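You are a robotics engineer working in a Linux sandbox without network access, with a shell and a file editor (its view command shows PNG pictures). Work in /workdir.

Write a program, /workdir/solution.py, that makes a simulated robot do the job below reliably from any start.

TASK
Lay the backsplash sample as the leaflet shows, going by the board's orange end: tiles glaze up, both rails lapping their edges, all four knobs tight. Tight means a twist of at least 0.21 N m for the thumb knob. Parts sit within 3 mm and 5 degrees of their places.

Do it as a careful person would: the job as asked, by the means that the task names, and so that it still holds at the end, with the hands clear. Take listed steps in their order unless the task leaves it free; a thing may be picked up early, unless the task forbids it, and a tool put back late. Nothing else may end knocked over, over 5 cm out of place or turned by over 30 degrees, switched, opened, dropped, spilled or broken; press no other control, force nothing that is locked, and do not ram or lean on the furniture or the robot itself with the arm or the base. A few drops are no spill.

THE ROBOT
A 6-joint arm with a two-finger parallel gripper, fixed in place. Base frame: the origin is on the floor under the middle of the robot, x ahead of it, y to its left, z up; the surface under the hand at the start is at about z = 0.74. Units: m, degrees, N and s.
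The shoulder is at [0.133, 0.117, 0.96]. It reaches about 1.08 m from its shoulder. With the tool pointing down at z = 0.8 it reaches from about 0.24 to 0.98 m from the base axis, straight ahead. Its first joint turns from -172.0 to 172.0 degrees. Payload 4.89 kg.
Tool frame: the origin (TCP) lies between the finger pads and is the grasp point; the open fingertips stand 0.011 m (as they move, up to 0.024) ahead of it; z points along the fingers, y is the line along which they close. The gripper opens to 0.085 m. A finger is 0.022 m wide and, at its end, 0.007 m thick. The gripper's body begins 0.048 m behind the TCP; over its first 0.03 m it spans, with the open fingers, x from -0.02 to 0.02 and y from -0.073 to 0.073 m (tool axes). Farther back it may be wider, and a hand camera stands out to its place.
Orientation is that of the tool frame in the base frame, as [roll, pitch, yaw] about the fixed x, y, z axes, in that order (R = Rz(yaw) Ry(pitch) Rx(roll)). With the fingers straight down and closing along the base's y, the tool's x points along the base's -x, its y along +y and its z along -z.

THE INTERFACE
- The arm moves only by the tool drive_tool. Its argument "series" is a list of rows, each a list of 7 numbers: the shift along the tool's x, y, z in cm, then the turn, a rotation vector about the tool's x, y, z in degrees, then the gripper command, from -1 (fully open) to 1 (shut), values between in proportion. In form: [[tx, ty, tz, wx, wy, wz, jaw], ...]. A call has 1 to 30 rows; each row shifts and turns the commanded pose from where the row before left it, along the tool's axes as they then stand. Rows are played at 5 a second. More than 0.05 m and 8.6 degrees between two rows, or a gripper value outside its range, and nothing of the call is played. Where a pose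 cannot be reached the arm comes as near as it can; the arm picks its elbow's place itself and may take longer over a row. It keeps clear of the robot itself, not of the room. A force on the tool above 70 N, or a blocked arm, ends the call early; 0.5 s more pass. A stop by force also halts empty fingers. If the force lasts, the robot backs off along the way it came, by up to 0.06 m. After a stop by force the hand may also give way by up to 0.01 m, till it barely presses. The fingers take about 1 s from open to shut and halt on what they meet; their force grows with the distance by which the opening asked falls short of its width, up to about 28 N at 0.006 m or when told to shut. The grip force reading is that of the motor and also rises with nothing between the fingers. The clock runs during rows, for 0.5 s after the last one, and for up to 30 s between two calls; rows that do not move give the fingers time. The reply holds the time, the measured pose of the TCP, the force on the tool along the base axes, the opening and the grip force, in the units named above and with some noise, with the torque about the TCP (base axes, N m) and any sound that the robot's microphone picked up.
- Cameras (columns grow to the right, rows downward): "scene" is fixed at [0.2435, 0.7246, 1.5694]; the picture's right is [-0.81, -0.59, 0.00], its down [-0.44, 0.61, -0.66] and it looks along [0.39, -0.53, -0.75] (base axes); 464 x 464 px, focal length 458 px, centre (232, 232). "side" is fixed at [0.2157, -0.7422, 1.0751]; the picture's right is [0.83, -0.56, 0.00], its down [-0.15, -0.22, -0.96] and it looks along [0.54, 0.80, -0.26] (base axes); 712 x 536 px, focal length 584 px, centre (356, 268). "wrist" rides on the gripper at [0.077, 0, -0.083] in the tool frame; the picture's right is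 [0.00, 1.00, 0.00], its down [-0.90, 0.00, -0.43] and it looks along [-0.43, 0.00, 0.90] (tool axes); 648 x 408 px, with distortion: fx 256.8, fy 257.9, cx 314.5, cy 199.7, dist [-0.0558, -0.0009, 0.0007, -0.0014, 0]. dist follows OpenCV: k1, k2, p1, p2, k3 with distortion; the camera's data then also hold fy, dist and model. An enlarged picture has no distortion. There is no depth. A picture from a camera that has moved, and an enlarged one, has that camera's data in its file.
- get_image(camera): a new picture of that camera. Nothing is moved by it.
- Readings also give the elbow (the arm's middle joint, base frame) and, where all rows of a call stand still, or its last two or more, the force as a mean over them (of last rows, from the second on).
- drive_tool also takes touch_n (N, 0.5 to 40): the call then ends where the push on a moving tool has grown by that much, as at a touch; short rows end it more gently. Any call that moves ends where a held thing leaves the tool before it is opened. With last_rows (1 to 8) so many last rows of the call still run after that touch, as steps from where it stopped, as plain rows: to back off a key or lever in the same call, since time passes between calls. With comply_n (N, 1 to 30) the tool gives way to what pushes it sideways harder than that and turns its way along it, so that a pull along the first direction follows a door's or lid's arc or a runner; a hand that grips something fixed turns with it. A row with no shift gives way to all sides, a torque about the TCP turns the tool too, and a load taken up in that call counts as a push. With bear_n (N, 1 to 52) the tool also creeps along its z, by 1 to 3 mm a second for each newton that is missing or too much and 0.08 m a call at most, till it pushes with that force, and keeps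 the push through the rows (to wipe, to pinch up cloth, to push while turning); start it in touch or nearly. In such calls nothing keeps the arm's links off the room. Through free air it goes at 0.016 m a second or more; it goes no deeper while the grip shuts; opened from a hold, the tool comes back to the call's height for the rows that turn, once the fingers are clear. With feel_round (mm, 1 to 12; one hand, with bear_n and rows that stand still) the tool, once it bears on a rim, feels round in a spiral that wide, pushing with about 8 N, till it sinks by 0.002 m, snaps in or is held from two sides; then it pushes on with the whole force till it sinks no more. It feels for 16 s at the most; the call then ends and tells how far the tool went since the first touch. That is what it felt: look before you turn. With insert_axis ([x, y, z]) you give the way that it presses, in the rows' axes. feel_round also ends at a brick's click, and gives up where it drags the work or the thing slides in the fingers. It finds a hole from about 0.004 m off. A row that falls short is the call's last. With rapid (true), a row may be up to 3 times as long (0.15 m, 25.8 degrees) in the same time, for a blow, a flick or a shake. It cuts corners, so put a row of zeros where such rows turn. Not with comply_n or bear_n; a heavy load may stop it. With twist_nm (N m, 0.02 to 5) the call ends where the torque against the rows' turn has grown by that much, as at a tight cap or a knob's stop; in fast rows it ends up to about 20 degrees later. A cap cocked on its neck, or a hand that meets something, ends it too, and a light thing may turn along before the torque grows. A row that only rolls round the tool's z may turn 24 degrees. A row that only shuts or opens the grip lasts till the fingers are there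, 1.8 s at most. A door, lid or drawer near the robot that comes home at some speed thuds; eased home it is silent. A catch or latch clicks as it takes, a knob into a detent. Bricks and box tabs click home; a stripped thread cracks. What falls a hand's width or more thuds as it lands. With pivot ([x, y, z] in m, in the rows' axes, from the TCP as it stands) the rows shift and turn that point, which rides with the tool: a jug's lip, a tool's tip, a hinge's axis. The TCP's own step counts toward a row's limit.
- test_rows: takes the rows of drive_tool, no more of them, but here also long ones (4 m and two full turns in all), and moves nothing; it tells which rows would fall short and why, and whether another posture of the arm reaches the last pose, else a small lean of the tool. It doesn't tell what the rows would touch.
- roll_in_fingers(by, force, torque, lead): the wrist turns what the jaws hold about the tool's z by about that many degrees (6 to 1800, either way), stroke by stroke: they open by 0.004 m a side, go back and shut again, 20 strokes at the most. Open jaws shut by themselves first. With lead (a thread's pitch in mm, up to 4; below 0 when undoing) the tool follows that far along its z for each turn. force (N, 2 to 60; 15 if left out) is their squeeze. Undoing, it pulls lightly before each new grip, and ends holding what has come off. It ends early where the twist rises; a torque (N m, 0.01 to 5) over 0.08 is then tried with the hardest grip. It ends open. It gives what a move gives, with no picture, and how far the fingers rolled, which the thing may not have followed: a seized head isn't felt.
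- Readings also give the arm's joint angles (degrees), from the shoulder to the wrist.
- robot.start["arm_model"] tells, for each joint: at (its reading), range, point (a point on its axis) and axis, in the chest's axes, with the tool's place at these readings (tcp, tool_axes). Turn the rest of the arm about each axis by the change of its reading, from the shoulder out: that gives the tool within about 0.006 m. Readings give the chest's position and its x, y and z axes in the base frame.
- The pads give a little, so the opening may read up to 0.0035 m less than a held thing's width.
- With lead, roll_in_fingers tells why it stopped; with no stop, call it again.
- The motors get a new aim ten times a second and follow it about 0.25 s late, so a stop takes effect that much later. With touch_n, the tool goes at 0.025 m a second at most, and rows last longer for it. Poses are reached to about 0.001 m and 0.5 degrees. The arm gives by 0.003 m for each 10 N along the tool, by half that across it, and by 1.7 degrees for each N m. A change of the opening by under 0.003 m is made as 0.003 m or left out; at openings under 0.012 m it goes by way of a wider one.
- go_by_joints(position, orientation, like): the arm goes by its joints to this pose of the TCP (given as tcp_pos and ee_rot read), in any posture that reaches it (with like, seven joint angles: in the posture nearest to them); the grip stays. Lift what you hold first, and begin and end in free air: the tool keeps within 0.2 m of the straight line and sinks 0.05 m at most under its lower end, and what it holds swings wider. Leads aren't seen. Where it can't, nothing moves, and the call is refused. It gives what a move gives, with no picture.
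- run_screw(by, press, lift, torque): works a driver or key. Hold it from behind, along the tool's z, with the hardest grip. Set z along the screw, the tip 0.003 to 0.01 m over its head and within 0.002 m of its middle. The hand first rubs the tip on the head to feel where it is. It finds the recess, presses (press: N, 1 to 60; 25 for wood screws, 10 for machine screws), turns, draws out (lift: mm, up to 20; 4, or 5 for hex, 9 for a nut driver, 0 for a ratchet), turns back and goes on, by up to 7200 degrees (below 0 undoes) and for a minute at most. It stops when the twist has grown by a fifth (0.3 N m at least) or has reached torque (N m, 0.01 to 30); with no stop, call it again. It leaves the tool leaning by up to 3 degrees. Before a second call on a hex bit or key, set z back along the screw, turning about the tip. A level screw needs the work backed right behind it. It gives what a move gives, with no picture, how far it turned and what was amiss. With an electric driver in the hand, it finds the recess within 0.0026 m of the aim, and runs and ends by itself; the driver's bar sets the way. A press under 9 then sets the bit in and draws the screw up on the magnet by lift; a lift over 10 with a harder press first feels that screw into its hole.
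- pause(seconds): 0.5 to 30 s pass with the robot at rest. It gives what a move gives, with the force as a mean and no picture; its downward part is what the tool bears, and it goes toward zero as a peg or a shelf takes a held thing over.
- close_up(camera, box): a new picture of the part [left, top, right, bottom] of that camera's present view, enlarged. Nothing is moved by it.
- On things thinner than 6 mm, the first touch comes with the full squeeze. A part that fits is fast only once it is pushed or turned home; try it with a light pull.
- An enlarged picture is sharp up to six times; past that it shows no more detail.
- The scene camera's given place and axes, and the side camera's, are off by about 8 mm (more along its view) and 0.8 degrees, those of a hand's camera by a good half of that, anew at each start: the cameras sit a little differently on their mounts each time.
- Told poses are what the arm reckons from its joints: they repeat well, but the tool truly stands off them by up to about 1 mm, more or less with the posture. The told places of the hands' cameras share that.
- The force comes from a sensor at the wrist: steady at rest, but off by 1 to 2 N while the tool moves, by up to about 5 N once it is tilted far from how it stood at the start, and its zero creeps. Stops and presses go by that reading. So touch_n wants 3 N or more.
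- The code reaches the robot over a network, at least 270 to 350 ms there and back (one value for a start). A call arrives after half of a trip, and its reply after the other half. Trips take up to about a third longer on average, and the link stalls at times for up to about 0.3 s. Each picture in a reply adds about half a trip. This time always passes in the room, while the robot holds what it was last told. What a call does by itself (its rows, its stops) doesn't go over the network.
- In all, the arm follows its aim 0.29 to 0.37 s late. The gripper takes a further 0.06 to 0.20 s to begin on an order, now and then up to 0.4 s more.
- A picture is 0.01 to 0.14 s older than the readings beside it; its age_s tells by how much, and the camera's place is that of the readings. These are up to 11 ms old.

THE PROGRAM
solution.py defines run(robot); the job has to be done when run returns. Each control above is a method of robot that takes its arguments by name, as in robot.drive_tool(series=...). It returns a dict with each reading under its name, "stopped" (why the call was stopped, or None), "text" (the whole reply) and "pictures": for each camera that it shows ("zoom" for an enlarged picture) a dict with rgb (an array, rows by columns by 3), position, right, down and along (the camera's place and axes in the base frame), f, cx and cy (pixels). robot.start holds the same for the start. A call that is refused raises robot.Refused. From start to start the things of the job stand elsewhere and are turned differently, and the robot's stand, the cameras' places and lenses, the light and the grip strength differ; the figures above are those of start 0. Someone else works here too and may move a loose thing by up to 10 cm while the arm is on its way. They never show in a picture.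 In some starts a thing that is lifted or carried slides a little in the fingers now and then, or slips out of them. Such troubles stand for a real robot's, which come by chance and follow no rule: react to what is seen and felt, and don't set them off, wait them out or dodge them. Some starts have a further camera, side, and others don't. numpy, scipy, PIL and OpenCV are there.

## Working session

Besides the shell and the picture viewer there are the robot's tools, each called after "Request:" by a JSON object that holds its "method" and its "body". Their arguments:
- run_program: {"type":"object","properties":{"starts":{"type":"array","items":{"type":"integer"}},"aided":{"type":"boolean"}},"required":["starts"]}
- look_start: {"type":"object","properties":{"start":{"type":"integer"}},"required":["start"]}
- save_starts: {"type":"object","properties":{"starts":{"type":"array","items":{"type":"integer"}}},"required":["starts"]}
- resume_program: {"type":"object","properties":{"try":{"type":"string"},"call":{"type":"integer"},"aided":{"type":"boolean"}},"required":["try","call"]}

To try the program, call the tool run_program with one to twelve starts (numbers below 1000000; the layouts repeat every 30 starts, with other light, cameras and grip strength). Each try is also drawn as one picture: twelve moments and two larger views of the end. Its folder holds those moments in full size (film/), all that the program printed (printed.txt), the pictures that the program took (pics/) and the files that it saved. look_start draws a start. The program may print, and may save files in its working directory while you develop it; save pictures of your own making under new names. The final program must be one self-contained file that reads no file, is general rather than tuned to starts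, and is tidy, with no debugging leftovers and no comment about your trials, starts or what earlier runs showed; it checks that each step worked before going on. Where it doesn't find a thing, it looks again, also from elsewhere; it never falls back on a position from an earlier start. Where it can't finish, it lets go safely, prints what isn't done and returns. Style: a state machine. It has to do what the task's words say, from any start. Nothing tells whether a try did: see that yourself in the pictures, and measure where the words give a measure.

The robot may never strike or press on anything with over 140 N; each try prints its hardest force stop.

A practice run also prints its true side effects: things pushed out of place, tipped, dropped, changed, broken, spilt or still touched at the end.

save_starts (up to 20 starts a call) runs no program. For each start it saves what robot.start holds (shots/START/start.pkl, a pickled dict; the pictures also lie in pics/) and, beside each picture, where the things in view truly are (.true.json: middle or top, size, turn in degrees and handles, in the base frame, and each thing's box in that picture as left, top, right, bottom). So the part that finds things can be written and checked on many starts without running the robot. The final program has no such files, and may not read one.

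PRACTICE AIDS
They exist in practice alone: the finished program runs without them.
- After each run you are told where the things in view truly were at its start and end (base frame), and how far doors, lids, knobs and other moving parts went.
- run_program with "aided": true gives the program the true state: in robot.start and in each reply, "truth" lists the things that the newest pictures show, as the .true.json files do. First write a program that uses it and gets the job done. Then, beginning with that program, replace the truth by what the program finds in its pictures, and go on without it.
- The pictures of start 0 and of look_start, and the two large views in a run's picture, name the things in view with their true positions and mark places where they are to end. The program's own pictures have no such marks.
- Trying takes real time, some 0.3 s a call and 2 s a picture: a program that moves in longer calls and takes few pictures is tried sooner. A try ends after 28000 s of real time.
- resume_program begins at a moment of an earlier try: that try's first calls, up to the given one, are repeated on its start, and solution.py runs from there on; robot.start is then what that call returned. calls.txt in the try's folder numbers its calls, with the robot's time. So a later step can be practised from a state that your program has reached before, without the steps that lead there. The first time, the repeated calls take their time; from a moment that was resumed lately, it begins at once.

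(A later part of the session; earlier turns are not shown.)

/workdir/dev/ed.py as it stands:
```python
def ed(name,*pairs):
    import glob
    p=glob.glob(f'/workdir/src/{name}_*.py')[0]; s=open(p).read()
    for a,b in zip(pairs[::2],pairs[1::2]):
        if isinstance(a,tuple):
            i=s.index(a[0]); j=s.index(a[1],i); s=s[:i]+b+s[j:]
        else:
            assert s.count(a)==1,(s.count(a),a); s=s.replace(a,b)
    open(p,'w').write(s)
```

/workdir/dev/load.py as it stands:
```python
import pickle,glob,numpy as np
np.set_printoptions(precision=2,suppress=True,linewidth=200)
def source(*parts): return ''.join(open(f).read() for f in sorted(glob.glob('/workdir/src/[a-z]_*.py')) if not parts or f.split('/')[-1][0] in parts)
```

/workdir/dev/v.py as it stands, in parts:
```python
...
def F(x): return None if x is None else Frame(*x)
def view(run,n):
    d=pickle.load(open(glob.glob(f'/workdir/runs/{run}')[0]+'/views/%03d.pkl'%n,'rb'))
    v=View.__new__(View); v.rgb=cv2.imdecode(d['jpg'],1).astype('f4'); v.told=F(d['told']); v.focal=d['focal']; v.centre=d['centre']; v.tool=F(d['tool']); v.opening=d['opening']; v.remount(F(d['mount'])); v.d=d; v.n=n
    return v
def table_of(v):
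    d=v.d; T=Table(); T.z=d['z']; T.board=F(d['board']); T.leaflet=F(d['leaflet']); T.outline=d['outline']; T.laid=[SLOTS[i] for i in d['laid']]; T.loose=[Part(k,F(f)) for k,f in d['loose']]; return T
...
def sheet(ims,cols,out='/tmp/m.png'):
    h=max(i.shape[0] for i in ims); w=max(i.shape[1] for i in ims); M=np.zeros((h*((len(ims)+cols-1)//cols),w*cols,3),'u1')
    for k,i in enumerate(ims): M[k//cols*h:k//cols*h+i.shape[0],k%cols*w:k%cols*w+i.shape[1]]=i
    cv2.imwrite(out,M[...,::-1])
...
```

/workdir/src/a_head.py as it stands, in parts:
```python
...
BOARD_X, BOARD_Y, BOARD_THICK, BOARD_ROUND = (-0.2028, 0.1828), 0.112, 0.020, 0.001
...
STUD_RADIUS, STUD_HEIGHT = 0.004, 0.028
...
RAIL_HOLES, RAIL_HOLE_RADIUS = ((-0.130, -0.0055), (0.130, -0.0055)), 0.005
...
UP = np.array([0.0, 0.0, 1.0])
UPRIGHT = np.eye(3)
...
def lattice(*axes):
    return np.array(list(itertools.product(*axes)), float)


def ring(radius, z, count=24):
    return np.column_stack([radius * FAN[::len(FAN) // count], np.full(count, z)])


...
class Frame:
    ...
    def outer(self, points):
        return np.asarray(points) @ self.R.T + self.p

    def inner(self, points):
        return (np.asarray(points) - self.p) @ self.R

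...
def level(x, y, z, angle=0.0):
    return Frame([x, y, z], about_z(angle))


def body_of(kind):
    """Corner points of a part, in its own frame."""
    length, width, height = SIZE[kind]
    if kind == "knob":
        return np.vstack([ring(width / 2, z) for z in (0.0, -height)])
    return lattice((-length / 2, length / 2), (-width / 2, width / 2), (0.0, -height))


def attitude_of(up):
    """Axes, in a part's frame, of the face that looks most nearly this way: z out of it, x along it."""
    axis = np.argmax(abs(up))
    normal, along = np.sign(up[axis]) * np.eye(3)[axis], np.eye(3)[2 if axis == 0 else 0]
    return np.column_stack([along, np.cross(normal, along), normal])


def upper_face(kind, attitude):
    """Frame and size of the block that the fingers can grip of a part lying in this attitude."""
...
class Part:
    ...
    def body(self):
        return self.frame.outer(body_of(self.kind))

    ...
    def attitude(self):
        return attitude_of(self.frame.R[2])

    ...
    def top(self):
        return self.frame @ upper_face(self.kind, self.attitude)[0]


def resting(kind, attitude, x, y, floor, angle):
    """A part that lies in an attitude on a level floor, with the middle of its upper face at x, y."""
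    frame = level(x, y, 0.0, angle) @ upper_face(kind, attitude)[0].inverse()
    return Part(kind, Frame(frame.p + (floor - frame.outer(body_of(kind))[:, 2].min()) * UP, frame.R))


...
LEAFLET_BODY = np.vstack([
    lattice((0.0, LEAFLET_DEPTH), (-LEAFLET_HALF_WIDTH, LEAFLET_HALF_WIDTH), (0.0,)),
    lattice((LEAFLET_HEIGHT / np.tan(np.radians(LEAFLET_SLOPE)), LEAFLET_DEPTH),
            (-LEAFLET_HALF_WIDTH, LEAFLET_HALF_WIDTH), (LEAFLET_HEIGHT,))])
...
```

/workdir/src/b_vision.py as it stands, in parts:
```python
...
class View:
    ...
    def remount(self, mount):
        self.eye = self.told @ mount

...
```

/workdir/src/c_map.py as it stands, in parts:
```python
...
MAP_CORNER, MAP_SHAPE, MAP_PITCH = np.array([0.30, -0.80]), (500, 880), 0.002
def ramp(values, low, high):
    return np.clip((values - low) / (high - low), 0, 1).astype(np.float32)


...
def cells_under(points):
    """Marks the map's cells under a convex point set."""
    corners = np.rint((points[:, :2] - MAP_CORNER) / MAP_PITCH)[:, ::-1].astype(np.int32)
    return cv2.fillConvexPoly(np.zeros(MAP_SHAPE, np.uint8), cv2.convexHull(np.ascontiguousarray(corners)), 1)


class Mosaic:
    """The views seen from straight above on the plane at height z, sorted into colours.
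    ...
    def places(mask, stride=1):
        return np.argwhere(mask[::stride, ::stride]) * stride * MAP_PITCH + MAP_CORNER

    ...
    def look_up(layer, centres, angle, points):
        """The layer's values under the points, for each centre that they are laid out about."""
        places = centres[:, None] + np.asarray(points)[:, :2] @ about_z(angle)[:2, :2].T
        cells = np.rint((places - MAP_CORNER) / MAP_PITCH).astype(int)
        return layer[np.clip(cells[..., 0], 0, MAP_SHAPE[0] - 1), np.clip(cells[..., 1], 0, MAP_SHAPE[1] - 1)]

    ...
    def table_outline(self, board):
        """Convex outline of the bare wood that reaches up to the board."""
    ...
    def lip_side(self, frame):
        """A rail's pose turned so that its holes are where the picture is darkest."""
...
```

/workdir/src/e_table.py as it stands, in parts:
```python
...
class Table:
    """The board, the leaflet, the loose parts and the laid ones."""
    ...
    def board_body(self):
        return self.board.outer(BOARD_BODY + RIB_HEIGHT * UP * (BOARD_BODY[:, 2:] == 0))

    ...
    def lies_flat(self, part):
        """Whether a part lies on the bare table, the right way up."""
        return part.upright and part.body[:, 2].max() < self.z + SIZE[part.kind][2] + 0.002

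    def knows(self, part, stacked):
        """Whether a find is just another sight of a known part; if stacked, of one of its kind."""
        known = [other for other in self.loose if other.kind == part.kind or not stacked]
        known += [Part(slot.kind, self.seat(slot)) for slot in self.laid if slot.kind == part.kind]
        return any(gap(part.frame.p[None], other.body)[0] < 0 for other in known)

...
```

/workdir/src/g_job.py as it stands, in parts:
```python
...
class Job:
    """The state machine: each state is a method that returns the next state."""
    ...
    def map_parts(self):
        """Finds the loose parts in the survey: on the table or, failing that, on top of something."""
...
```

Request:
{"method": "run_program", "body": {"starts": [38,43]}}

```text
start 38: the program ran to its end; ended at 858 s after 311 calls; force stops 0; side effects: none; picture: runs/016_start38/film.png
truly, at the start (base frame, m): tile sample board middle [0.723, 0.192, 0.764], turned -90.0 degrees; black liner tile middle [0.548, 0.259, 0.746], turned 2.0 degrees; blue square tile middle [0.917, 0.608, 0.746], turned 51.0 degrees; green long tile middle [0.523, 0.55, 0.746], turned 11.0 degrees; green long tile middle [0.512, 0.679, 0.746], turned -120.0 degrees; white long tile middle [0.685, 0.517, 0.746], turned -12.0 degrees; white long tile middle [0.696, 0.635, 0.746], turned 106.0 degrees; blue square tile middle [0.916, -0.076, 0.746], turned 13.0 degrees; white long tile middle [0.552, -0.127, 0.746], turned 4.0 degrees; white long tile middle [0.518, -0.23, 0.746], turned 59.0 degrees; green long tile middle [0.726, -0.141, 0.746], turned 3.0 degrees; green long tile middle [0.78, -0.256, 0.746], turned 15.0 degrees; edge rail middle [0.655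, 0.444, 0.748], turned 180.0 degrees; edge rail middle [0.646, -0.047, 0.748], turned 1.0 degrees; thumb knob middle [0.541, 0.383, 0.748], turned -68.0 degrees; thumb knob middle [0.505, 0.231, 0.748], turned 179.0 degrees
truly, at the end (base frame, m): tile sample board middle [0.723, 0.192, 0.764], turned -90.0 degrees; black liner tile middle [0.552, 0.256, 0.746], turned 1.0 degrees; blue square tile middle [0.917, 0.608, 0.746], turned 51.0 degrees; green long tile middle [0.523, 0.55, 0.746], turned 11.0 degrees; green long tile middle [0.512, 0.679, 0.746], turned -120.0 degrees; white long tile middle [0.685, 0.517, 0.746], turned -12.0 degrees; white long tile middle [0.696, 0.635, 0.746], turned 106.0 degrees; blue square tile middle [0.912, -0.164, 0.746], turned 0.0 degrees; white long tile middle [0.553, -0.116, 0.746], turned 0.0 degrees; white long tile middle [0.518, -0.23, 0.746], turned 59.0 degrees; green long tile middle [0.726, -0.141, 0.746], turned 3.0 degrees; green long tile middle [0.78, -0.256, 0.746], turned 15.0 degrees; edge rail middle [0.655, 0.444, 0.748], turned 180.0 degrees; edge rail middle [0.648, -0.044, 0.748], turned 1.0 degrees; thumb knob middle [0.541, 0.383, 0.748], turned -68.0 degrees; thumb knob middle [0.505, 0.231, 0.748], turned 179.0 degrees
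all flat

start 43: the program ran to its end; ended at 877 s after 362 calls; force stops 0; side effects: splash knob on the floor; picture: runs/016_start43/film.png
truly, at the start (base frame, m): tile sample board middle [0.714, 0.144, 0.764], turned -83.0 degrees; black liner tile middle [0.533, 0.149, 0.746], turned 3.0 degrees; blue square tile middle [0.845, 0.602, 0.746], turned -56.0 degrees; green long tile middle [0.527, 0.472, 0.746], turned 9.0 degrees; green long tile middle [0.545, 0.567, 0.746], turned 178.0 degrees; white long tile middle [0.7, 0.482, 0.746], turned 18.0 degrees; white long tile middle [0.743, 0.645, 0.746], turned 80.0 degrees; blue square tile middle [0.872, -0.177, 0.746], turned 144.0 degrees; white long tile middle [0.556, -0.189, 0.746], turned -2.0 degrees; white long tile middle [0.581, -0.339, 0.746], turned -161.0 degrees; green long tile middle [0.682, -0.194, 0.746], turned 6.0 degrees; green long tile middle [0.723, -0.343, 0.746], turned 134.0 degrees; edge rail middle [0.626, 0.402, 0.748], turned -179.0 degrees; edge rail middle [0.638, -0.104, 0.748], turned 3.0 degrees; thumb knob middle [0.521, 0.324, 0.748], turned 3.0 degrees; thumb knob middle [0.507, 0.275, 0.748], turned -91.0 degrees
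truly, at the end (base frame, m): tile sample board middle [0.714, 0.144, 0.764], turned -83.0 degrees; black liner tile middle [0.528, 0.148, 0.82], turned 0.0 degrees; blue square tile middle [0.845, 0.602, 0.746], turned -56.0 degrees; green long tile middle [0.527, 0.472, 0.746], turned 9.0 degrees; green long tile middle [0.545, 0.567, 0.746], turned 178.0 degrees; white long tile middle [0.7, 0.482, 0.746], turned 18.0 degrees; white long tile middle [0.743, 0.645, 0.746], turned 80.0 degrees; blue square tile middle [0.872, -0.177, 0.746], turned 144.0 degrees; white long tile middle [0.556, -0.189, 0.746], turned -2.0 degrees; white long tile middle [0.581, -0.339, 0.746], turned -161.0 degrees; green long tile middle [0.682, -0.194, 0.746], turned 6.0 degrees; green long tile middle [0.723, -0.343, 0.746], turned 134.0 degrees; edge rail middle [0.626, 0.402, 0.748], turned -179.0 degrees; edge rail middle [0.638, -0.104, 0.748], turned 3.0 degrees; thumb knob middle [0.521, 0.324, 0.748], turned 3.0 degrees; thumb knob middle [0.507, 0.275, 0.748], turned -91.0 degrees
choose: stopped in row 8: the held thing left the tool; the commanded pose is now the measured one
make_plan: no liner part shows
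make_plan: no liner part shows
make_plan: no liner part shows
make_plan: no way shows to get at the liner part
make_plan: no liner part shows
make_plan: no liner part shows
inspect: the liner part isn't where it was seen
make_plan: no liner part shows
make_plan: no liner part shows
make_plan: no liner part shows
make_plan: no liner part shows
make_plan: no liner part shows
Not done: 1 liner, 2 blue, 4 green, 4 white, 2 rail, 4 knob
```

```bash
cd /workdir && grep -v "settle\|fit \|loose" runs/016_start38/log.txt | cut -c1-170 | head -120; echo; grep -v "settle\|loose" runs/016_start43/log.txt | cut -c1-170 | sed -n 1,32p
```

```text
    0.0 survey 0 liner call 0
   32.1 find_board 0 liner call 17
   32.1     cpu 4.0
   32.1 calibrate 0 liner call 17
   58.6     mount sup 0.99 [0.7228, 0.1822, 0.76] -89.50 [-3.5, -1.9, 0.1] [0.25, -0.64, 0.0]
   71.7     feel 0.3 xy [0.0, -0.1] F [0.8, 0.3, 0.4] T [-0.03, 0.14, 0.01]
   71.7     mount sup 0.99 [0.7228, 0.1822, 0.7603] -89.50 [-3.5, -1.8, -0.2] [0.25, -0.64, 0.0]
   71.7     cpu 3.1
   71.7 map_parts 0 liner call 31
   71.7 inspect 0 liner call 31
  104.7     picked liner [9.3, 0.0, 14.4] up [1.0, 0.0, 0.0] w 0.016 [-3.6, 0.0, 16.8]
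  116.6     feel 0.18 xy [-0.0, 0.4] F [0.2, -2.3, -0.6] T [0.35, 0.01, -0.01]
  148.4     picked liner [9.3, 0.0, -27.4] up [-0.0, -0.0, -1.0] w 0.016 [-12.8, 0.0, 26.5]
  160.2     feel 0.36 xy [0.2, 0.4] F [-0.4, -1.6, -0.6] T [0.19, 0.04, -0.07]
  164.1 FLIPPED liner [0.0, 0.0, -1.0] [0.552, 0.244, 0.7533] -90.0
  164.1 inspect 0 liner call 63
  190.3     picked knob [12.4, 3.3, 11.9] up [1.0, 0.3, 0.0] w 0.0288 [-2.4, 0.0, 18.2]
  202.6     feel -0.79 xy [0.1, -0.0] F [1.0, 1.1, 0.2] T [-0.11, 0.21, -0.07]
  206.5 cannot flip 3 knob
  206.5 inspect 0 liner call 80
  225.2     picked knob [12.4, -3.3, 11.9] up [1.0, -0.3, 0.0] w 0.0288 [-2.4, -0.0, 17.3]
  237.4     feel 0.23 xy [0.2, -0.2] F [0.4, 0.6, 1.3] T [-0.04, 0.21, -0.03]
  241.3 FLIPPED knob [1.0, -0.3, 0.0] [0.528, 0.0198, 0.7693] 180.0
  241.3 inspect 0 liner call 94
  261.8     picked rail [8.4, 0.0, 13.4] up [1.0, 0.0, 0.0] w 0.0344 [-3.6, 0.0, 15.0]
  274.9     feel 0.56 xy [0.4, -0.4] F [0.8, 1.2, 0.4] T [-0.06, 0.18, -0.09]
  321.9     picked rail [9.1, -5.5, -31.1] up [-0.0, -0.0, -1.0] w 0.0228 [-15.6, -5.5, 28.4]
  334.4     feel -1.79 xy [-0.1, -0.3] F [0.5, 1.5, 0.8] T [-0.13, 0.0, -0.12]
  338.0 FLIPPED rail [0.0, 0.0, -1.0] [0.636, -0.056, 0.7573] 180.0
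  338.0 inspect 0 liner call 126
  359.6     picked blue [-0.0, 0.0, 14.8] up [0.0, 0.0, 1.0] w 0.05 [-0.0, 0.0, 14.4]
  370.1     feel 0.2 xy [0.5, 0.5] F [-0.3, 0.2, 0.7] T [-0.01, -0.03, 0.0]
  373.7 cannot flip 2 blue
  373.7 inspect 0 liner call 141
  395.4     picked white [6.9, 0.0, 12.0] up [1.0, 0.0, 0.0] w 0.05 [-3.6, 0.0, 13.3]
  407.2     feel -0.54 xy [0.4, 0.2] F [0.8, 1.8, 1.0] T [-0.19, 0.2, -0.15]
  437.3     picked white [6.9, 0.0, -25.0] up [-0.0, -0.0, -1.0] w 0.05 [-12.8, 0.0, 23.0]
  449.6     feel -2.88 xy [0.3, 0.1] F [0.2, 1.2, 0.7] T [-0.1, 0.2, -0.05]
  453.4 FLIPPED white [0.0, 0.0, -1.0] [0.54, -0.116, 0.7533] 180.0
  453.4 survey 0 liner call 170
  502.9 VIEWS liner [34, 35, 36] [0.0, 0.0, -1.0] [0.552, 0.244, 0.7533] -90.0
  516.8 VIEWS knob [37, 38, 39] [1.0, -0.3, 0.0] [0.528, 0.0198, 0.7693] 180.0
  533.4 VIEWS rail [40, 41, 42, 43] [0.0, 0.0, -1.0] [0.636, -0.056, 0.7573] 180.0
  546.8 VIEWS white [44, 45, 46] [0.0, 0.0, -1.0] [0.54, -0.116, 0.7533] 180.0
  546.8 choose 0 liner call 213
  546.8 make_plan 0 liner call 213
  546.8 pick 0 liner call 213
  560.9     picked knob [12.4, 3.3, 11.9] up [0.0, 0.0, 1.0] w 0.0272 [-2.4, 0.0, 17.6]
  560.9 park 0 liner call 218
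  573.1     feel 0.51 xy [1.1, -0.1] F [0.5, 0.1, 0.5] T [-0.04, -0.02, 0.01]
  577.0 choose 0 liner call 223
  577.0 make_plan 0 liner call 223
  577.0 pick 0 liner call 223
  592.5     picked knob [12.4, -3.3, 11.9] up [0.0, 0.0, 1.0] w 0.0276 [-2.4, -0.0, 17.4]
  592.5 park 0 liner call 229
  604.7     feel 0.37 xy [0.5, -0.5] F [0.2, -1.1, 0.2] T [0.07, 0.01, -0.14]
  608.6 choose 0 liner call 234
  608.6 make_plan 0 liner call 234
  608.6 pick 0 liner call 234
  621.3     picked rail [-9.1, -5.5, -31.1] up [-1.0, -0.0, -0.0] w 0.0232 [-15.6, 5.5, 28.9]
  621.3 park 0 liner call 240
  635.0     feel -1.61 xy [-0.6, -0.2] F [1.7, 1.2, 0.4] T [-0.1, 0.26, -0.08]
  640.9 choose 0 liner call 245
  640.9 make_plan 0 liner call 245
  640.9 pick 0 liner call 245
  683.6     picked rail [-8.4, 0.0, 13.4] up [0.0, 0.0, 1.0] w 0.0344 [-3.6, 0.0, 15.1]
  683.6 park 0 liner call 257
  696.3     feel -1.29 xy [-0.4, -0.2] F [0.9, 1.4, 1.0] T [-0.14, 0.33, -0.05]
  700.1 choose 0 liner call 262
  700.1 make_plan 0 liner call 262
  700.1 pick 0 liner call 262
  723.4     picked liner [-9.3, -0.0, -27.4] up [-1.0, -0.0, -0.0] w 0.016 [-12.8, 0.0, 26.4]
  723.4 park 0 liner call 270
  735.4     feel -0.84 xy [0.4, -0.6] F [0.1, -0.9, 0.1] T [0.14, 0.04, -0.02]
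  740.0 choose 0 liner call 275
  740.0 make_plan 0 liner call 275
  740.0 pick 0 liner call 275
  765.6     picked liner [-9.3, 0.0, 14.4] up [0.0, 0.0, 1.0] w 0.016 [-3.6, 0.0, 17.0]
  765.6 park 0 liner call 281
  777.8     feel -0.27 xy [-0.4, -0.3] F [-0.1, -1.4, -0.7] T [0.24, -0.01, -0.06]
  781.7 choose 0 liner call 286
  781.7 make_plan 0 liner call 286
  781.7 pick 0 liner call 286
  803.0     picked white [-6.9, -0.0, -25.0] up [-1.0, -0.0, -0.0] w 0.05 [-12.8, 0.0, 22.6]
  803.0 park 0 liner call 295
  815.0     feel -0.74 xy [-0.4, -0.3] F [0.7, 2.1, 1.2] T [-0.24, 0.13, -0.15]
  819.2 choose 0 liner call 300
  819.2 make_plan 0 liner call 300
  819.2 pick 0 liner call 300
  841.9     picked white [-6.9, 0.0, 12.0] up [0.0, 0.0, 1.0] w 0.05 [-3.6, 0.0, 13.3]
  841.9 park 0 liner call 306
  853.7     feel -0.44 xy [-0.1, 0.1] F [-0.8, 1.6, 3.3] T [-0.09, 0.29, -0.09]
  857.5 END laid 0 tight 0 board [0.7228, 0.1822, 0.7603]

    0.0 survey 0 liner call 0
   32.5 find_board 0 liner call 17
   32.5     cpu 3.8
   32.5 calibrate 0 liner call 17
   58.9     mount sup 0.99 [0.7142, 0.1347, 0.76] -82.46 [-2.5, 1.0, 5.4] [-0.24, -0.28, -0.41]
   72.5     feel -0.1 xy [0.1, -0.2] F [-0.1, 0.0, 0.4] T [0.01, -0.02, 0.02]
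   72.5     mount sup 0.99 [0.7142, 0.1347, 0.7599] -82.46 [-2.5, 0.9, 5.5] [-0.24, -0.28, -0.41]
   72.5 map_parts 0 liner call 31
   72.5 inspect 0 liner call 31
   83.3     fit best liner v [13] sup 0.99 d [-0.8, -0.28, -0.0] [0.0, 0.0, -0.53] at [0.5323, 0.1492, 0.7529] 93.2
   83.3     fit knob v [13] sup 0.99 d [-0.92, -0.19, -0.0] [0.0, 0.0, 0.0] at [0.5251, 0.0318, 0.7569] 0.0
   83.3     fit knob v [13] sup 0.96 d [0.34, -0.69, -0.0] [-0.0, 0.0, -0.0] at [0.5063, 0.2753, 0.7569] -0.0
   91.1     fit liner v [14] sup 0.99 d [-0.5, -0.8, 0.0] [0.0, -0.0, 0.11] at [0.5332, 0.1488, 0.7529] 93.3
  101.6     picked liner [9.3, 0.0, 14.4] up [1.0, 0.0, 0.0] w 0.016 [-3.6, 0.0, 15.7]
  113.8     feel -0.3 xy [-0.4, 0.4] F [1.1, -2.0, 1.2] T [0.18, 0.1, 0.14]
  118.4 cannot flip 3 liner
  118.4 inspect 0 liner call 48
  126.4     fit best knob v [15] sup 0.89 d [0.6, 0.22, -0.0] [-0.0, 0.0, -0.0] at [0.5257, 0.032, 0.7569] -0.0
  132.6     fit knob v [16] sup 0.84 d [-0.93, -0.22, 0.0] [-0.0, 0.0, 0.0] at [0.5248, 0.0318, 0.7569] 0.0
  150.3     picked knob [12.4, 3.3, 11.9] up [1.0, 0.3, 0.0] w 0.0275 [-2.4, 0.0, 17.2]
  150.3     STOP stopped in row 8: the held thing left the tool; the commanded pose is now the measured one [-0.3, -2.2, 1.3] [0.5376, 0.0359, 0.865]
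  153.3 recover 0 liner call 62
  153.3     SOUND ['heard: thud, thud']
  155.3 survey 0 liner call 63
  189.6 find_board 0 liner call 81
  189.6 measure_board 0 liner call 81
  200.9     fit board v [25, 26] sup 0.99 d [-1.89, 0.6, 0.0] [0.0, -0.0, 0.5] at [0.7142, 0.1346, 0.7599] -82.5
  200.9     fit board v [25, 26] sup 0.99 d [-0.0, 0.0, 0.0] [0.0, -0.0, 0.0] at [0.7142, 0.1346, 0.7599] -82.5
  200.9 map_parts 0 liner call 85
  200.9     cpu 4.4
  200.9 choose 0 liner call 85
  200.9 make_plan 0 liner call 85
```

View /workdir/runs/016_start38/film.png

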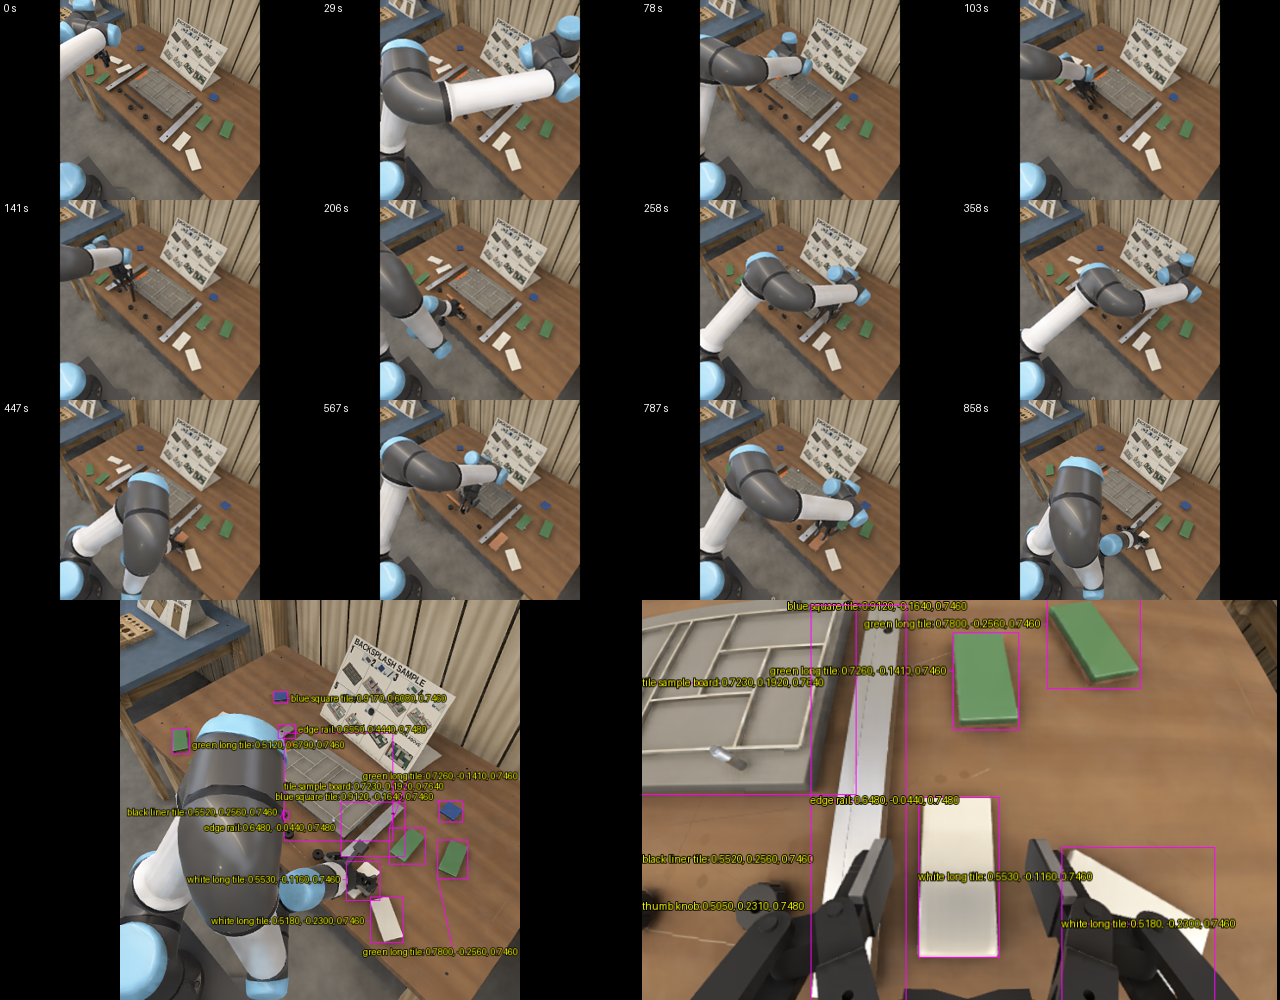

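```bash
cd /workdir && cat > /tmp/c.py <<'E'
import sys; sys.path.insert(0,'/workdir/dev')
from v import *
ims=[]
def mos(run,n0,rise=0):
    vs=[view(run,n) for n in range(n0,n0+8)]; T=table_of(vs[0]); return Mosaic(vs,T.z+.011+rise,[T.leaflet.outer(LEAFLET_BODY)]),T
def stats(M,pts,name):
    c=M.look_up(M.colour,np.array(pts)[:,:2],0,np.zeros((1,2)))[:,0]; t=c.sum(1)+1
    print(name,c.mean(0),'light',np.percentile(t/350,[10,50,90]),'warm',np.percentile((c[:,0]-c[:,2])/t,[10,50,90]),'leafy',np.percentile((c[:,1]-c[:,0])/t,[10,50,90]),'red',np.percentile((c[:,0]+c[:,2]-2*c[:,1])/t,[10,50,90]))
np.set_printoptions(precision=3)
M,T=mos('016_start38',26)
for p in T.loose:
    if not p.upright:
        s=upper_face(p.kind,p.attitude)[1]; stats(M,p.top.outer(lattice(np.linspace(-.4,.4,9)*s[0],np.linspace(-.3,.3,5)*s[1],(0,))),p.kind)
stats(M,lattice(np.arange(.55,.9,.01),np.arange(-.45,-.33,.01)),'table')
stats(M,T.board.outer(lattice(np.arange(-.17,.17,.01),np.arange(-.1,.1,.01),(0,))),'board')
im=np.clip(M.colour,0,255).astype('u1')[60:330,220:600][::-1,::-1]; ims.append(cv2.resize(im,None,fx=2.2,fy=2.2,interpolation=cv2.INTER_CUBIC))
ims.append(view('016_start38',37).rgb.astype('u1'))
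M,T=mos('015_start94',155); 
c=np.rint((T.board.p[:2]-MAP_CORNER)/MAP_PITCH).astype(int); sub=M.colour[c[0]-90:c[0]-70,c[1]-75:c[1]-50]; i=np.unravel_index(np.argmax(cv2.blur(sub[...,1]-sub[...,2],(5,5))),sub.shape[:2]); p=(c+[-90,-75]+i)*MAP_PITCH+MAP_CORNER; print(p); stats(M,p+ring(.006,0)[:,:2],'brass'); stats(M,p+ring(.012,0)[:,:2],'knob rim')
sheet(ims,2)
E
python /tmp/c.py
```

```text
liner [221.076 161.91  120.3  ] light [1.395 1.441 1.487] warm [0.191 0.202 0.206] leafy [-0.122 -0.118 -0.112] red [0.032 0.035 0.038]
knob [66.156 60.29  55.226] light [0.423 0.518 0.646] warm [0.012 0.048 0.136] leafy [-0.077 -0.029 -0.006] red [-0.001  0.006  0.014]
knob [65.418 59.987 55.371] light [0.432 0.512 0.632] warm [0.008 0.051 0.103] leafy [-0.056 -0.023 -0.003] red [-0.006  0.005  0.02 ]
rail [226.632 228.429 226.984] light [1.663 1.916 2.278] warm [-0.008 -0.002  0.01 ] leafy [-0.001  0.003  0.005] red [-0.008 -0.004 -0.001]
white [218.715 159.382 115.651] light [1.401 1.414 1.427] warm [0.205 0.208 0.211] leafy [-0.122 -0.12  -0.118] red [0.029 0.032 0.034]
table [155.716 119.121  85.848] light [0.937 1.036 1.115] warm [0.185 0.193 0.204] leafy [-0.108 -0.101 -0.096] red [0.002 0.01  0.015]
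board [154.792 150.349 137.62 ] light [1.153 1.277 1.352] warm [0.033 0.038 0.045] leafy [-0.013 -0.01  -0.007] red [-0.022 -0.019 -0.015]
[ 0.652 -0.07 ]
brass [113.424  91.615  51.922] light [0.416 0.8   1.039] warm [0.196 0.216 0.393] leafy [-0.137 -0.075 -0.069] red [-0.108 -0.067 -0.052]
knob rim [79.294 66.224 45.892] light [0.343 0.416 0.939] warm [0.103 0.157 0.22 ] leafy [-0.086 -0.068 -0.046] red [-0.06  -0.028  0.007]
```

View /tmp/m.png

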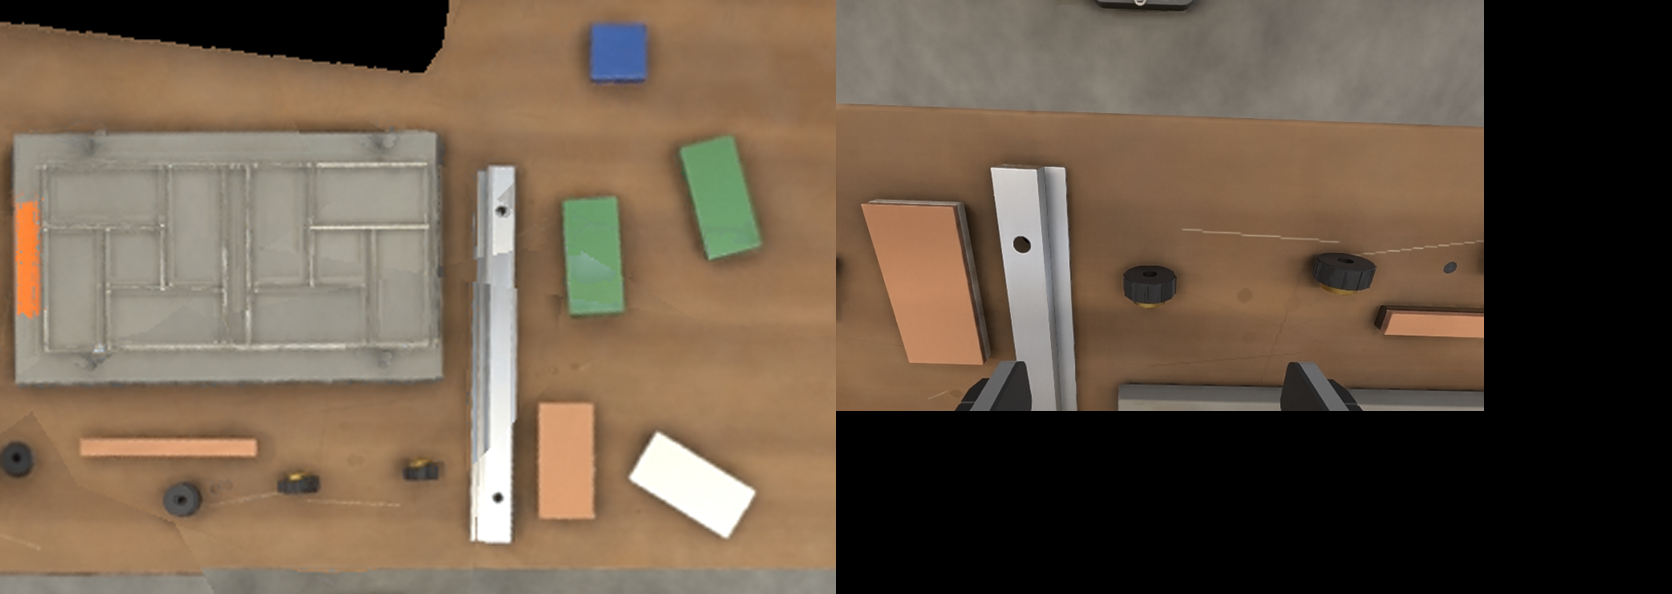

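```bash
cd /workdir && cat > /tmp/e3.py <<'E'
import sys; sys.path.insert(0,'/workdir/dev')
from ed import ed
ed('c',
('        dark = ramp(light','    @staticmethod\n    def places'),
'''        return {"table": ramp(abs(warm - 0.19), 0.06, 0.04) * ramp(abs(light - 1), 0.35, 0.25),
                "orange": ramp(warm, 0.27, 0.33) * ramp(light, 0.9, 1.0),
                "clay": ramp(abs(warm - 0.2), 0.08, 0.06) * ramp(light, 1.15, 1.3),
                "brass": ramp(warm, 0.08, 0.14) * ramp(warm + 2 * leafy, 0.01, 0.04),
                "green": ramp(leafy, 0.02, 0.06) * ramp((green - blue) / total, 0.0, 0.04),
                "blue": ramp(warm, -0.08, -0.16), "white": ramp(light, 1.35, 1.6) * grey,
                "rail": ramp(light, 0.85, 1.05) * grey, "grey": grey,
                "dark": ramp(light, 1.0, 0.8) * grey, "sheen": ramp(light, 1.5, 1.1) * grey}

''',
('    def find_parts(self','            inside, angles = np.vstack([ring'),
'''    def looks_of(self, kind, attitude, on_board):
        """The layer that a part shows in: its own colour, and its underside's if it is upset."""
        layer = self.like[{"knob": "dark", "liner": "dark" if on_board else "sheen"}.get(kind, kind)]
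        if attitude[2, 2] > 0 or kind == "rail":
            return layer
        return np.minimum(1, layer + self.like["brass" if kind == "knob" else "clay"])

    def find_parts(self, kind, attitude, layer, allowed):
        """Score, x, y and angle of what has a part's outline in the layer, its middle on allowed cells."""
        length, width, _ = np.ptp(body_of(kind) @ attitude, axis=0)
        core = int(0.6 * width / MAP_PITCH)
        centres = self.places((cv2.blur(layer, (core, core)) > 0.55) & allowed, 1 if width < 0.03 else 2)
        if kind == "knob" and attitude[2, 2]:
''',
('            frame = level(x, y, self.z, angle)','            matches = matches[(local'),
'''            found.append((score, x, y, self.lip_side(x, y, angle) if kind == "rail" else angle))
            local = abs(level(x, y, 0.0, angle).inner(matches[:, 1:] * [1, 1, 0]))
''',
('    def lip_side(','\n\n\n'),
'''    def lip_side(self, x, y, angle):
        """A rail's angle, turned so that its holes are where the picture is darkest."""
        spots = [np.add(hole, (slide, 0)) for hole in RAIL_HOLES for slide in np.arange(-0.008, 0.009, 0.002)]
        return min((angle, angle + 180),
                   key=lambda turned: self.look_up(self.colour, np.array([[x, y]]), turned, spots).mean())''',
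'        self.z = z\n        cells','        cells')
ed('a','''def upper_face(kind''','''def attitudes_of(kind):
    """The ways that a part may lie after a fall, upright first."""
    sides = {"knob": (90,), "rail": (90,), "liner": (90, 270)}.get(kind, ())
    return [attitude_of(up) for up in (UP, -UP, *map(heading, sides))]


def upper_face(kind''')
ed('b',
('    ways = [(UP, 0)','    tilts = '),
'''    ways = [(attitude, turn) for attitude in attitudes_of(kind) for turn in range(0, 360, {
        "rail": 180, "knob": 360 if attitude[2, 2] else 45, "blue": 360}.get(kind, 360))]
'''.replace(', "blue": 360',''),
'for (up, turn), rise','for (attitude, turn), rise','resting(kind, attitude_of(up),','resting(kind, attitude,',
'''    if kind not in ("blue", "green", "white"):''','''    if kind not in ("blue", "green", "white") or not Part(kind, frame).upright:''')
ed('e',
'''    def slot_under(self''','''    def missing(self):
        """How many parts of each kind are neither laid nor known to lie loose."""
        return Counter(slot.kind for slot in self.open_slots) - Counter(part.kind for part in self.loose)

    def sightings(self, mosaic, rise, on_board, upset):
        """Scores and parts for all that looks like a missing kind, lying this high over the table."""
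        board = cells_under(self.board_body())
        allowed = (cv2.dilate(board, np.ones((21, 21))) > 0 if on_board
                   else cv2.erode(cells_under(self.outline), np.ones((21, 21) if rise else (9, 9))) > board)
        return [(score - 0.03 * (attitude[2, 2] < 1), resting(kind, attitude, x, y, self.z + rise, angle))
                for kind in self.missing() for attitude in (attitudes_of(kind) if upset else [UPRIGHT])
                for score, x, y, angle in
                mosaic.find_parts(kind, attitude, mosaic.looks_of(kind, attitude, on_board), allowed)]

    def take_in(self, sightings, least):
        """Takes the best sightings for the missing parts; one counts less where it has misled before."""
        rated = [(score - 0.15 * sum(np.linalg.norm(part.top.p[:2] - spot) < 0.015 for spot in self.misled), part)
                 for score, part in sightings]
        for score, part in sorted(rated, key=lambda sighting: -sighting[0]):
            if score > least and part.kind in self.missing() and not self.knows(part):
                self.loose.append(part)

    def slot_under(self''',
('    def knows(self','        known += '),
'''    def knows(self, part):
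        """Whether a sighting is just another one of a known part; if raised, of one of its kind."""
        raised = part.body[:, 2].min() > self.z + 0.002
        known = [other for other in self.loose if other.kind == part.kind or not raised]
''',
'self.loose, self.laid = [], []','self.loose, self.laid, self.misled = [], [], []',
'if (slot.kind == part.kind and np.linalg.norm(off.p[:2])','if (slot.kind == part.kind and part.upright and np.linalg.norm(off.p[:2])',
)
ed('g',
'self.views, self.surveys, self.misled = [], 0, []','self.views, self.surveys, self.upset = [], 0, set()',
('        """Finds the loose parts in the survey','        self.mapped = True'),
'''        """Finds the loose parts in the survey: flat on the table or, failing that, anywhere and any way up."""
        table, covers = self.table, [self.table.leaflet.outer(LEAFLET_BODY)]
        mosaic = Mosaic(self.views, table.z + MOSAIC_HEIGHT, covers)
        table.loose, table.outline = [], mosaic.table_outline(table.board)
        table.take_in(table.sightings(mosaic, 0.0, False, upset=False), SURE_SIGHTING)
        if table.missing():
            sightings = table.sightings(mosaic, 0.0, False, upset=True)
            for rise, on_board in RAISED_LEVELS:
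                mosaic = Mosaic(self.views, table.z + MOSAIC_HEIGHT + rise, covers)
                sightings += table.sightings(mosaic, rise, on_board, upset=True)
            table.take_in(sightings, FAINT_SIGHTING)
''',
('# Where loose parts are sought','\n\nclass Job'),
'''MOSAIC_HEIGHT, SURE_SIGHTING, FAINT_SIGHTING = 0.011, 0.66, 0.42
# Where a fallen part is sought, too: how high it lies over the table, and whether on the board.
RAISED_LEVELS = [(0.015, False), (BOARD_THICK + 0.003, True), (BOARD_THICK + 0.014, True),
                 (BOARD_THICK + STUD_HEIGHT, True)]
''')
E
python /tmp/e3.py && cat > dev/t17.py <<'E'
# map_parts on all saved surveys: t17.py GLOB [firstview]
import sys,time; sys.path.insert(0,'/workdir/dev')
from v import *
import os
def surveys(run):
    n=len(glob.glob(f'/workdir/runs/{run}/views/*.pkl')); st=[pickle.load(open(f'/workdir/runs/{run}/views/%03d.pkl'%i,'rb'))['state'] for i in range(n)]
    out=[];i=0
    while i+8<=n:
        if all(s=='survey' for s in st[i:i+8]):
            j=i+8
            while j<n and st[j] in('calibrate','measure_board'): j+=1
            if j<n: out.append((i,j))
            i+=8
        else: i+=1
    return out
def one(a):
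    run,i,j=a; vs=[view(run,n) for n in range(i,i+8)]; nx=view(run,j); T=table_of(nx); old=T.loose
    if T.board is None: return ''
    if i: T.laid=table_of(vs[-1]).laid
    for v in vs: v.remount(F(nx.d['mount']))
    J=Job.__new__(Job); J.table=T; J.views=vs; sc={}; calls=[]
    f=Table.take_in
    def g(s,si,least): sc.update({id(p):x for x,p in si}); calls.append(si); f(s,si,least)
    T.take_in=lambda si,l:g(T,si,l); t=time.time(); J.map_parts()
    d=lambda p:'%s%s %.2f (%.3f %.3f z%d)'%(p.kind,{1:'',-1:' inv',0:' side'}[int(p.attitude[2,2])],sc[id(p)],*p.top.p[:2],round(1000*(p.body[:,2].min()-T.z)))
    odd=[d(p)+('' if any(q.kind==p.kind and np.linalg.norm(q.frame.p[:2]-p.top.p[:2])<.012 for q in old) else ' NEW') for p in T.loose if sc[id(p)]<.7 or not T.lies_flat(p) or not any(q.kind==p.kind and np.linalg.norm(q.frame.p[:2]-p.top.p[:2])<.012 for q in old)]
    rej=[max([p for _,p in si if not T.knows(p)],key=lambda p:sc[id(p)],default=None) for si in calls]
    if not odd and not T.missing() and not any(p is not None and sc[id(p)]>.6 for p in rej): return ''
    return f'{run}:{i} {odd} miss {dict(T.missing())} | rej {[d(p) for p in rej if p is not None]} {time.time()-t:.0f}s'
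if __name__=='__main__':
    from multiprocessing import Pool
    jobs=[(os.path.basename(r),*s) for g in sys.argv[1].split(',') for r in sorted(glob.glob('/workdir/runs/'+g)) for s in surveys(os.path.basename(r))]
    if len(sys.argv)>2: jobs=[j for j in jobs if j[1] in eval(sys.argv[2]+',')]
    print(len(jobs))
    with Pool(2) as P:
        for r in P.imap(one,jobs):
            if r: print(r,flush=True)
E
timeout 570 python dev/t17.py '015*,013*'
```

```text
96
015_start100:15 ['liner 0.76 (0.520 -0.024 z0) NEW'] miss {} | rej [] 3s
015_start100:57 ['blue 0.85 (0.780 -0.044 z23)'] miss {} | rej [] 4s
015_start100:79 ['blue 0.86 (0.816 0.144 z23)'] miss {} | rej [] 5s
015_start100:123 ['green 0.73 (0.748 -0.148 z23)'] miss {} | rej [] 4s
015_start100:149 ['white 0.83 (0.760 0.156 z34)'] miss {} | rej [] 6s
015_start100:175 ['white 0.83 (0.776 -0.172 z23) NEW'] miss {} | rej [] 5s
015_start100:188 ['white 0.83 (0.776 -0.168 z23) NEW'] miss {} | rej [] 6s
015_start100:201 ['white 0.84 (0.776 -0.168 z23)'] miss {} | rej [] 7s
015_start100:222 ['white 0.83 (0.680 -0.100 z34)'] miss {} | rej [] 5s
015_start100:293 ['knob 0.68 (0.604 -0.020 z0)'] miss {} | rej [] 1s
015_start100:313 ['knob 0.66 (0.604 -0.020 z0)'] miss {} | rej [] 1s
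015_start100:333 ['knob side 0.67 (0.790 -0.014 z48) NEW'] miss {} | rej ['knob 0.61 (0.608 -0.016 z0)', 'knob side 0.67 (0.810 -0.016 z23)'] 5s
015_start100:353 ['knob 0.79 (0.782 -0.112 z34) NEW'] miss {} | rej ['knob 0.59 (0.866 0.118 z0)', 'knob side 0.68 (0.802 -0.014 z34)'] 5s
015_start100:366 ['knob 0.79 (0.788 -0.116 z23)'] miss {} | rej ['knob 0.71 (0.796 -0.016 z34)'] 5s
015_start100:379 ['knob 0.80 (0.782 -0.114 z34)'] miss {} | rej ['knob side 0.71 (0.790 -0.016 z48)'] 4s
015_start100:392 ['knob 0.79 (0.782 -0.114 z34) NEW'] miss {} | rej ['knob 0.56 (0.868 0.118 z0)', 'knob side 0.67 (0.802 -0.014 z34)'] 5s
015_start100:405 ['knob 0.79 (0.784 -0.116 z34) NEW'] miss {} | rej ['knob 0.72 (0.798 -0.016 z34)'] 6s
015_start101:0 ['liner 0.69 (0.476 0.100 z0) NEW'] miss {} | rej [] 2s
015_start101:16 ['liner 0.75 (0.476 0.102 z0) NEW'] miss {} | rej ['liner 0.50 (0.758 -0.582 z0)'] 2s
015_start101:29 ['liner 0.62 (0.476 0.102 z0) NEW'] miss {} | rej ['liner side 0.50 (0.478 0.104 z15)'] 7s
015_start101:39 ['liner 0.69 (0.476 0.100 z0) NEW'] miss {} | rej [] 2s
015_start101:49 ['liner 0.75 (0.476 0.102 z0) NEW'] miss {} | rej [] 2s
015_start103:15 ['liner side 0.52 (0.570 0.138 z0) NEW'] miss {} | rej [] 7s
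015_start103:28 ['liner side 0.60 (0.570 0.140 z0) NEW'] miss {} | rej ['liner side 0.50 (0.566 0.138 z15)'] 8s
015_start103:38 ['liner side 0.58 (0.570 0.140 z0) NEW'] miss {} | rej ['liner side 0.46 (0.568 0.136 z15)'] 9s
015_start103:51 ['liner side 0.54 (0.570 0.140 z0) NEW'] miss {} | rej ['liner side 0.49 (0.714 -0.522 z15)'] 9s
015_start92:15 ['liner 0.53 (0.702 0.048 z0) NEW'] miss {} | rej ['liner 0.51 (0.698 0.056 z15)'] 11s
015_start92:28 ['liner side 0.53 (0.696 0.144 z15) NEW'] miss {} | rej ['liner 0.52 (0.810 0.716 z15)'] 10s
015_start92:41 ['liner 0.66 (0.698 0.052 z15)'] miss {} | rej ['liner side 0.61 (0.702 0.052 z0)'] 11s
015_start92:105 ['green 0.77 (0.816 -0.044 z34)'] miss {} | rej [] 6s
015_start92:184 ['green 0.76 (0.756 0.032 z34)'] miss {} | rej [] 6s
015_start92:222 ['white 0.84 (0.820 0.032 z34)'] miss {} | rej [] 6s
015_start92:238 ['white 0.84 (0.840 0.076 z23) NEW'] miss {} | rej [] 6s
015_start92:256 ['white 0.82 (0.708 0.000 z23)'] miss {} | rej [] 6s
015_start92:295 ['knob side 0.71 (0.584 0.202 z0) NEW', 'rail 0.69 (0.736 0.260 z15)', 'knob side 0.67 (0.750 0.032 z34) NEW'] miss {} | rej ['knob side 0.64 (0.782 0.038 z48)'] 21s
015_start92:308 ['liner 0.66 (0.812 0.032 z23) NEW', 'knob side 0.64 (0.584 0.202 z15)', 'knob side 0.64 (0.868 0.046 z34) NEW'] miss {} | rej ['liner side 0.64 (0.812 0.038 z23)'] 10s
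015_start92:329 ['knob side 0.70 (0.884 0.038 z23)', 'rail side 0.68 (0.732 0.262 z15)', 'knob side 0.64 (0.752 0.032 z34) NEW'] miss {} | rej ['rail side 0.67 (0.742 0.264 z0)'] 23s
015_start92:353 ['knob side 0.65 (0.852 0.038 z34) NEW', 'knob side 0.64 (0.750 0.032 z34)'] miss {} | rej ['knob side 0.62 (0.786 0.036 z48)'] 5s
015_start92:377 ['knob 0.64 (0.842 0.034 z34)', 'knob side 0.64 (0.752 0.032 z23) NEW'] miss {} | rej ['knob side 0.63 (0.788 0.034 z23)'] 5s
015_start92:398 ['knob side 0.70 (0.648 0.210 z0) NEW', 'knob side 0.69 (0.884 0.038 z23)', 'rail side 0.69 (0.730 0.268 z15)'] miss {} | rej ['rail side 0.67 (0.734 0.274 z0)'] 23s
015_start94:0 ['knob side 0.64 (0.650 0.018 z15) NEW'] miss {} | rej ['knob 0.59 (0.544 0.088 z0)', 'knob side 0.64 (0.546 0.090 z0)'] 6s
015_start94:15 ['liner 0.67 (0.690 0.074 z0)', 'knob side 0.64 (0.546 0.090 z0)'] miss {} | rej ['liner 0.49 (0.704 0.072 z0)', 'knob side 0.61 (0.700 0.138 z0)'] 7s
015_start94:34 ['knob side 0.63 (0.750 0.054 z23) NEW'] miss {} | rej ['knob side 0.62 (0.546 0.092 z0)'] 6s
015_start94:72 ['green 0.77 (0.824 0.048 z23)', 'knob side 0.71 (0.752 0.060 z23) NEW'] miss {} | rej ['knob 0.59 (0.544 0.088 z0)', 'knob side 0.64 (0.546 0.092 z0)'] 8s
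015_start94:99 ['knob side 0.64 (0.546 0.090 z0)'] miss {} | rej ['knob side 0.64 (0.796 0.052 z48)'] 5s
015_start94:155 ['knob 0.72 (0.876 0.048 z23)', 'knob side 0.69 (0.650 -0.074 z0) NEW'] miss {} | rej ['knob 0.56 (0.544 0.090 z0)', 'knob side 0.68 (0.752 0.054 z34)'] 6s
015_start94:170 ['knob side 0.69 (0.752 0.056 z34)', 'knob side 0.68 (0.874 0.050 z34) NEW'] miss {} | rej ['knob 0.58 (0.544 0.088 z0)', 'knob side 0.68 (0.650 -0.072 z0)'] 5s
015_start94:185 ['knob side 0.73 (0.652 -0.074 z0) NEW', 'knob side 0.69 (0.752 0.056 z34) NEW'] miss {} | rej ['knob 0.56 (0.544 0.088 z0)', 'knob side 0.73 (0.652 -0.074 z0)'] 5s
015_start94:208 ['knob 0.74 (0.876 0.048 z23)', 'knob 0.70 (0.758 0.056 z23) NEW'] miss {} | rej ['knob side 0.69 (0.652 -0.072 z0)'] 6s
015_start94:226 ['knob side 0.69 (0.652 -0.072 z0) NEW', 'knob side 0.69 (0.734 0.186 z23) NEW'] miss {} | rej ['knob 0.60 (0.544 0.090 z0)', 'knob side 0.69 (0.652 -0.072 z0)'] 5s
015_start94:241 ['knob side 0.70 (0.650 -0.074 z0) NEW', 'knob side 0.70 (0.752 0.056 z23)'] miss {} | rej ['knob 0.59 (0.544 0.090 z0)', 'knob side 0.70 (0.650 -0.074 z0)'] 6s
015_start94:256 ['knob 0.74 (0.878 0.048 z23)', 'knob side 0.72 (0.652 -0.074 z0) NEW'] miss {} | rej ['knob side 0.69 (0.732 0.184 z23)'] 5s
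015_start94:274 ['knob side 0.71 (0.652 -0.074 z0) NEW', 'knob side 0.69 (0.874 0.050 z34) NEW'] miss {} | rej ['knob 0.60 (0.544 0.090 z0)', 'knob side 0.71 (0.652 -0.074 z0)'] 5s
015_start98:15 ['liner 0.68 (0.596 0.230 z48)'] miss {} | rej ['liner side 0.63 (0.602 0.236 z15)'] 10s
015_start98:28 ['liner 0.67 (0.604 0.232 z0)'] miss {} | rej [] 2s
015_start98:41 ['liner 0.68 (0.598 0.234 z15)'] miss {} | rej ['liner side 0.66 (0.598 0.228 z34)'] 10s
015_start98:54 ['liner 0.66 (0.602 0.236 z0) NEW'] miss {} | rej [] 3s
013_start61:65 ['green 0.77 (0.744 0.008 z23)'] miss {} | rej [] 6s
013_start69:44 ['blue 0.69 (0.840 0.356 z0)'] miss {} | rej [] 2s
```

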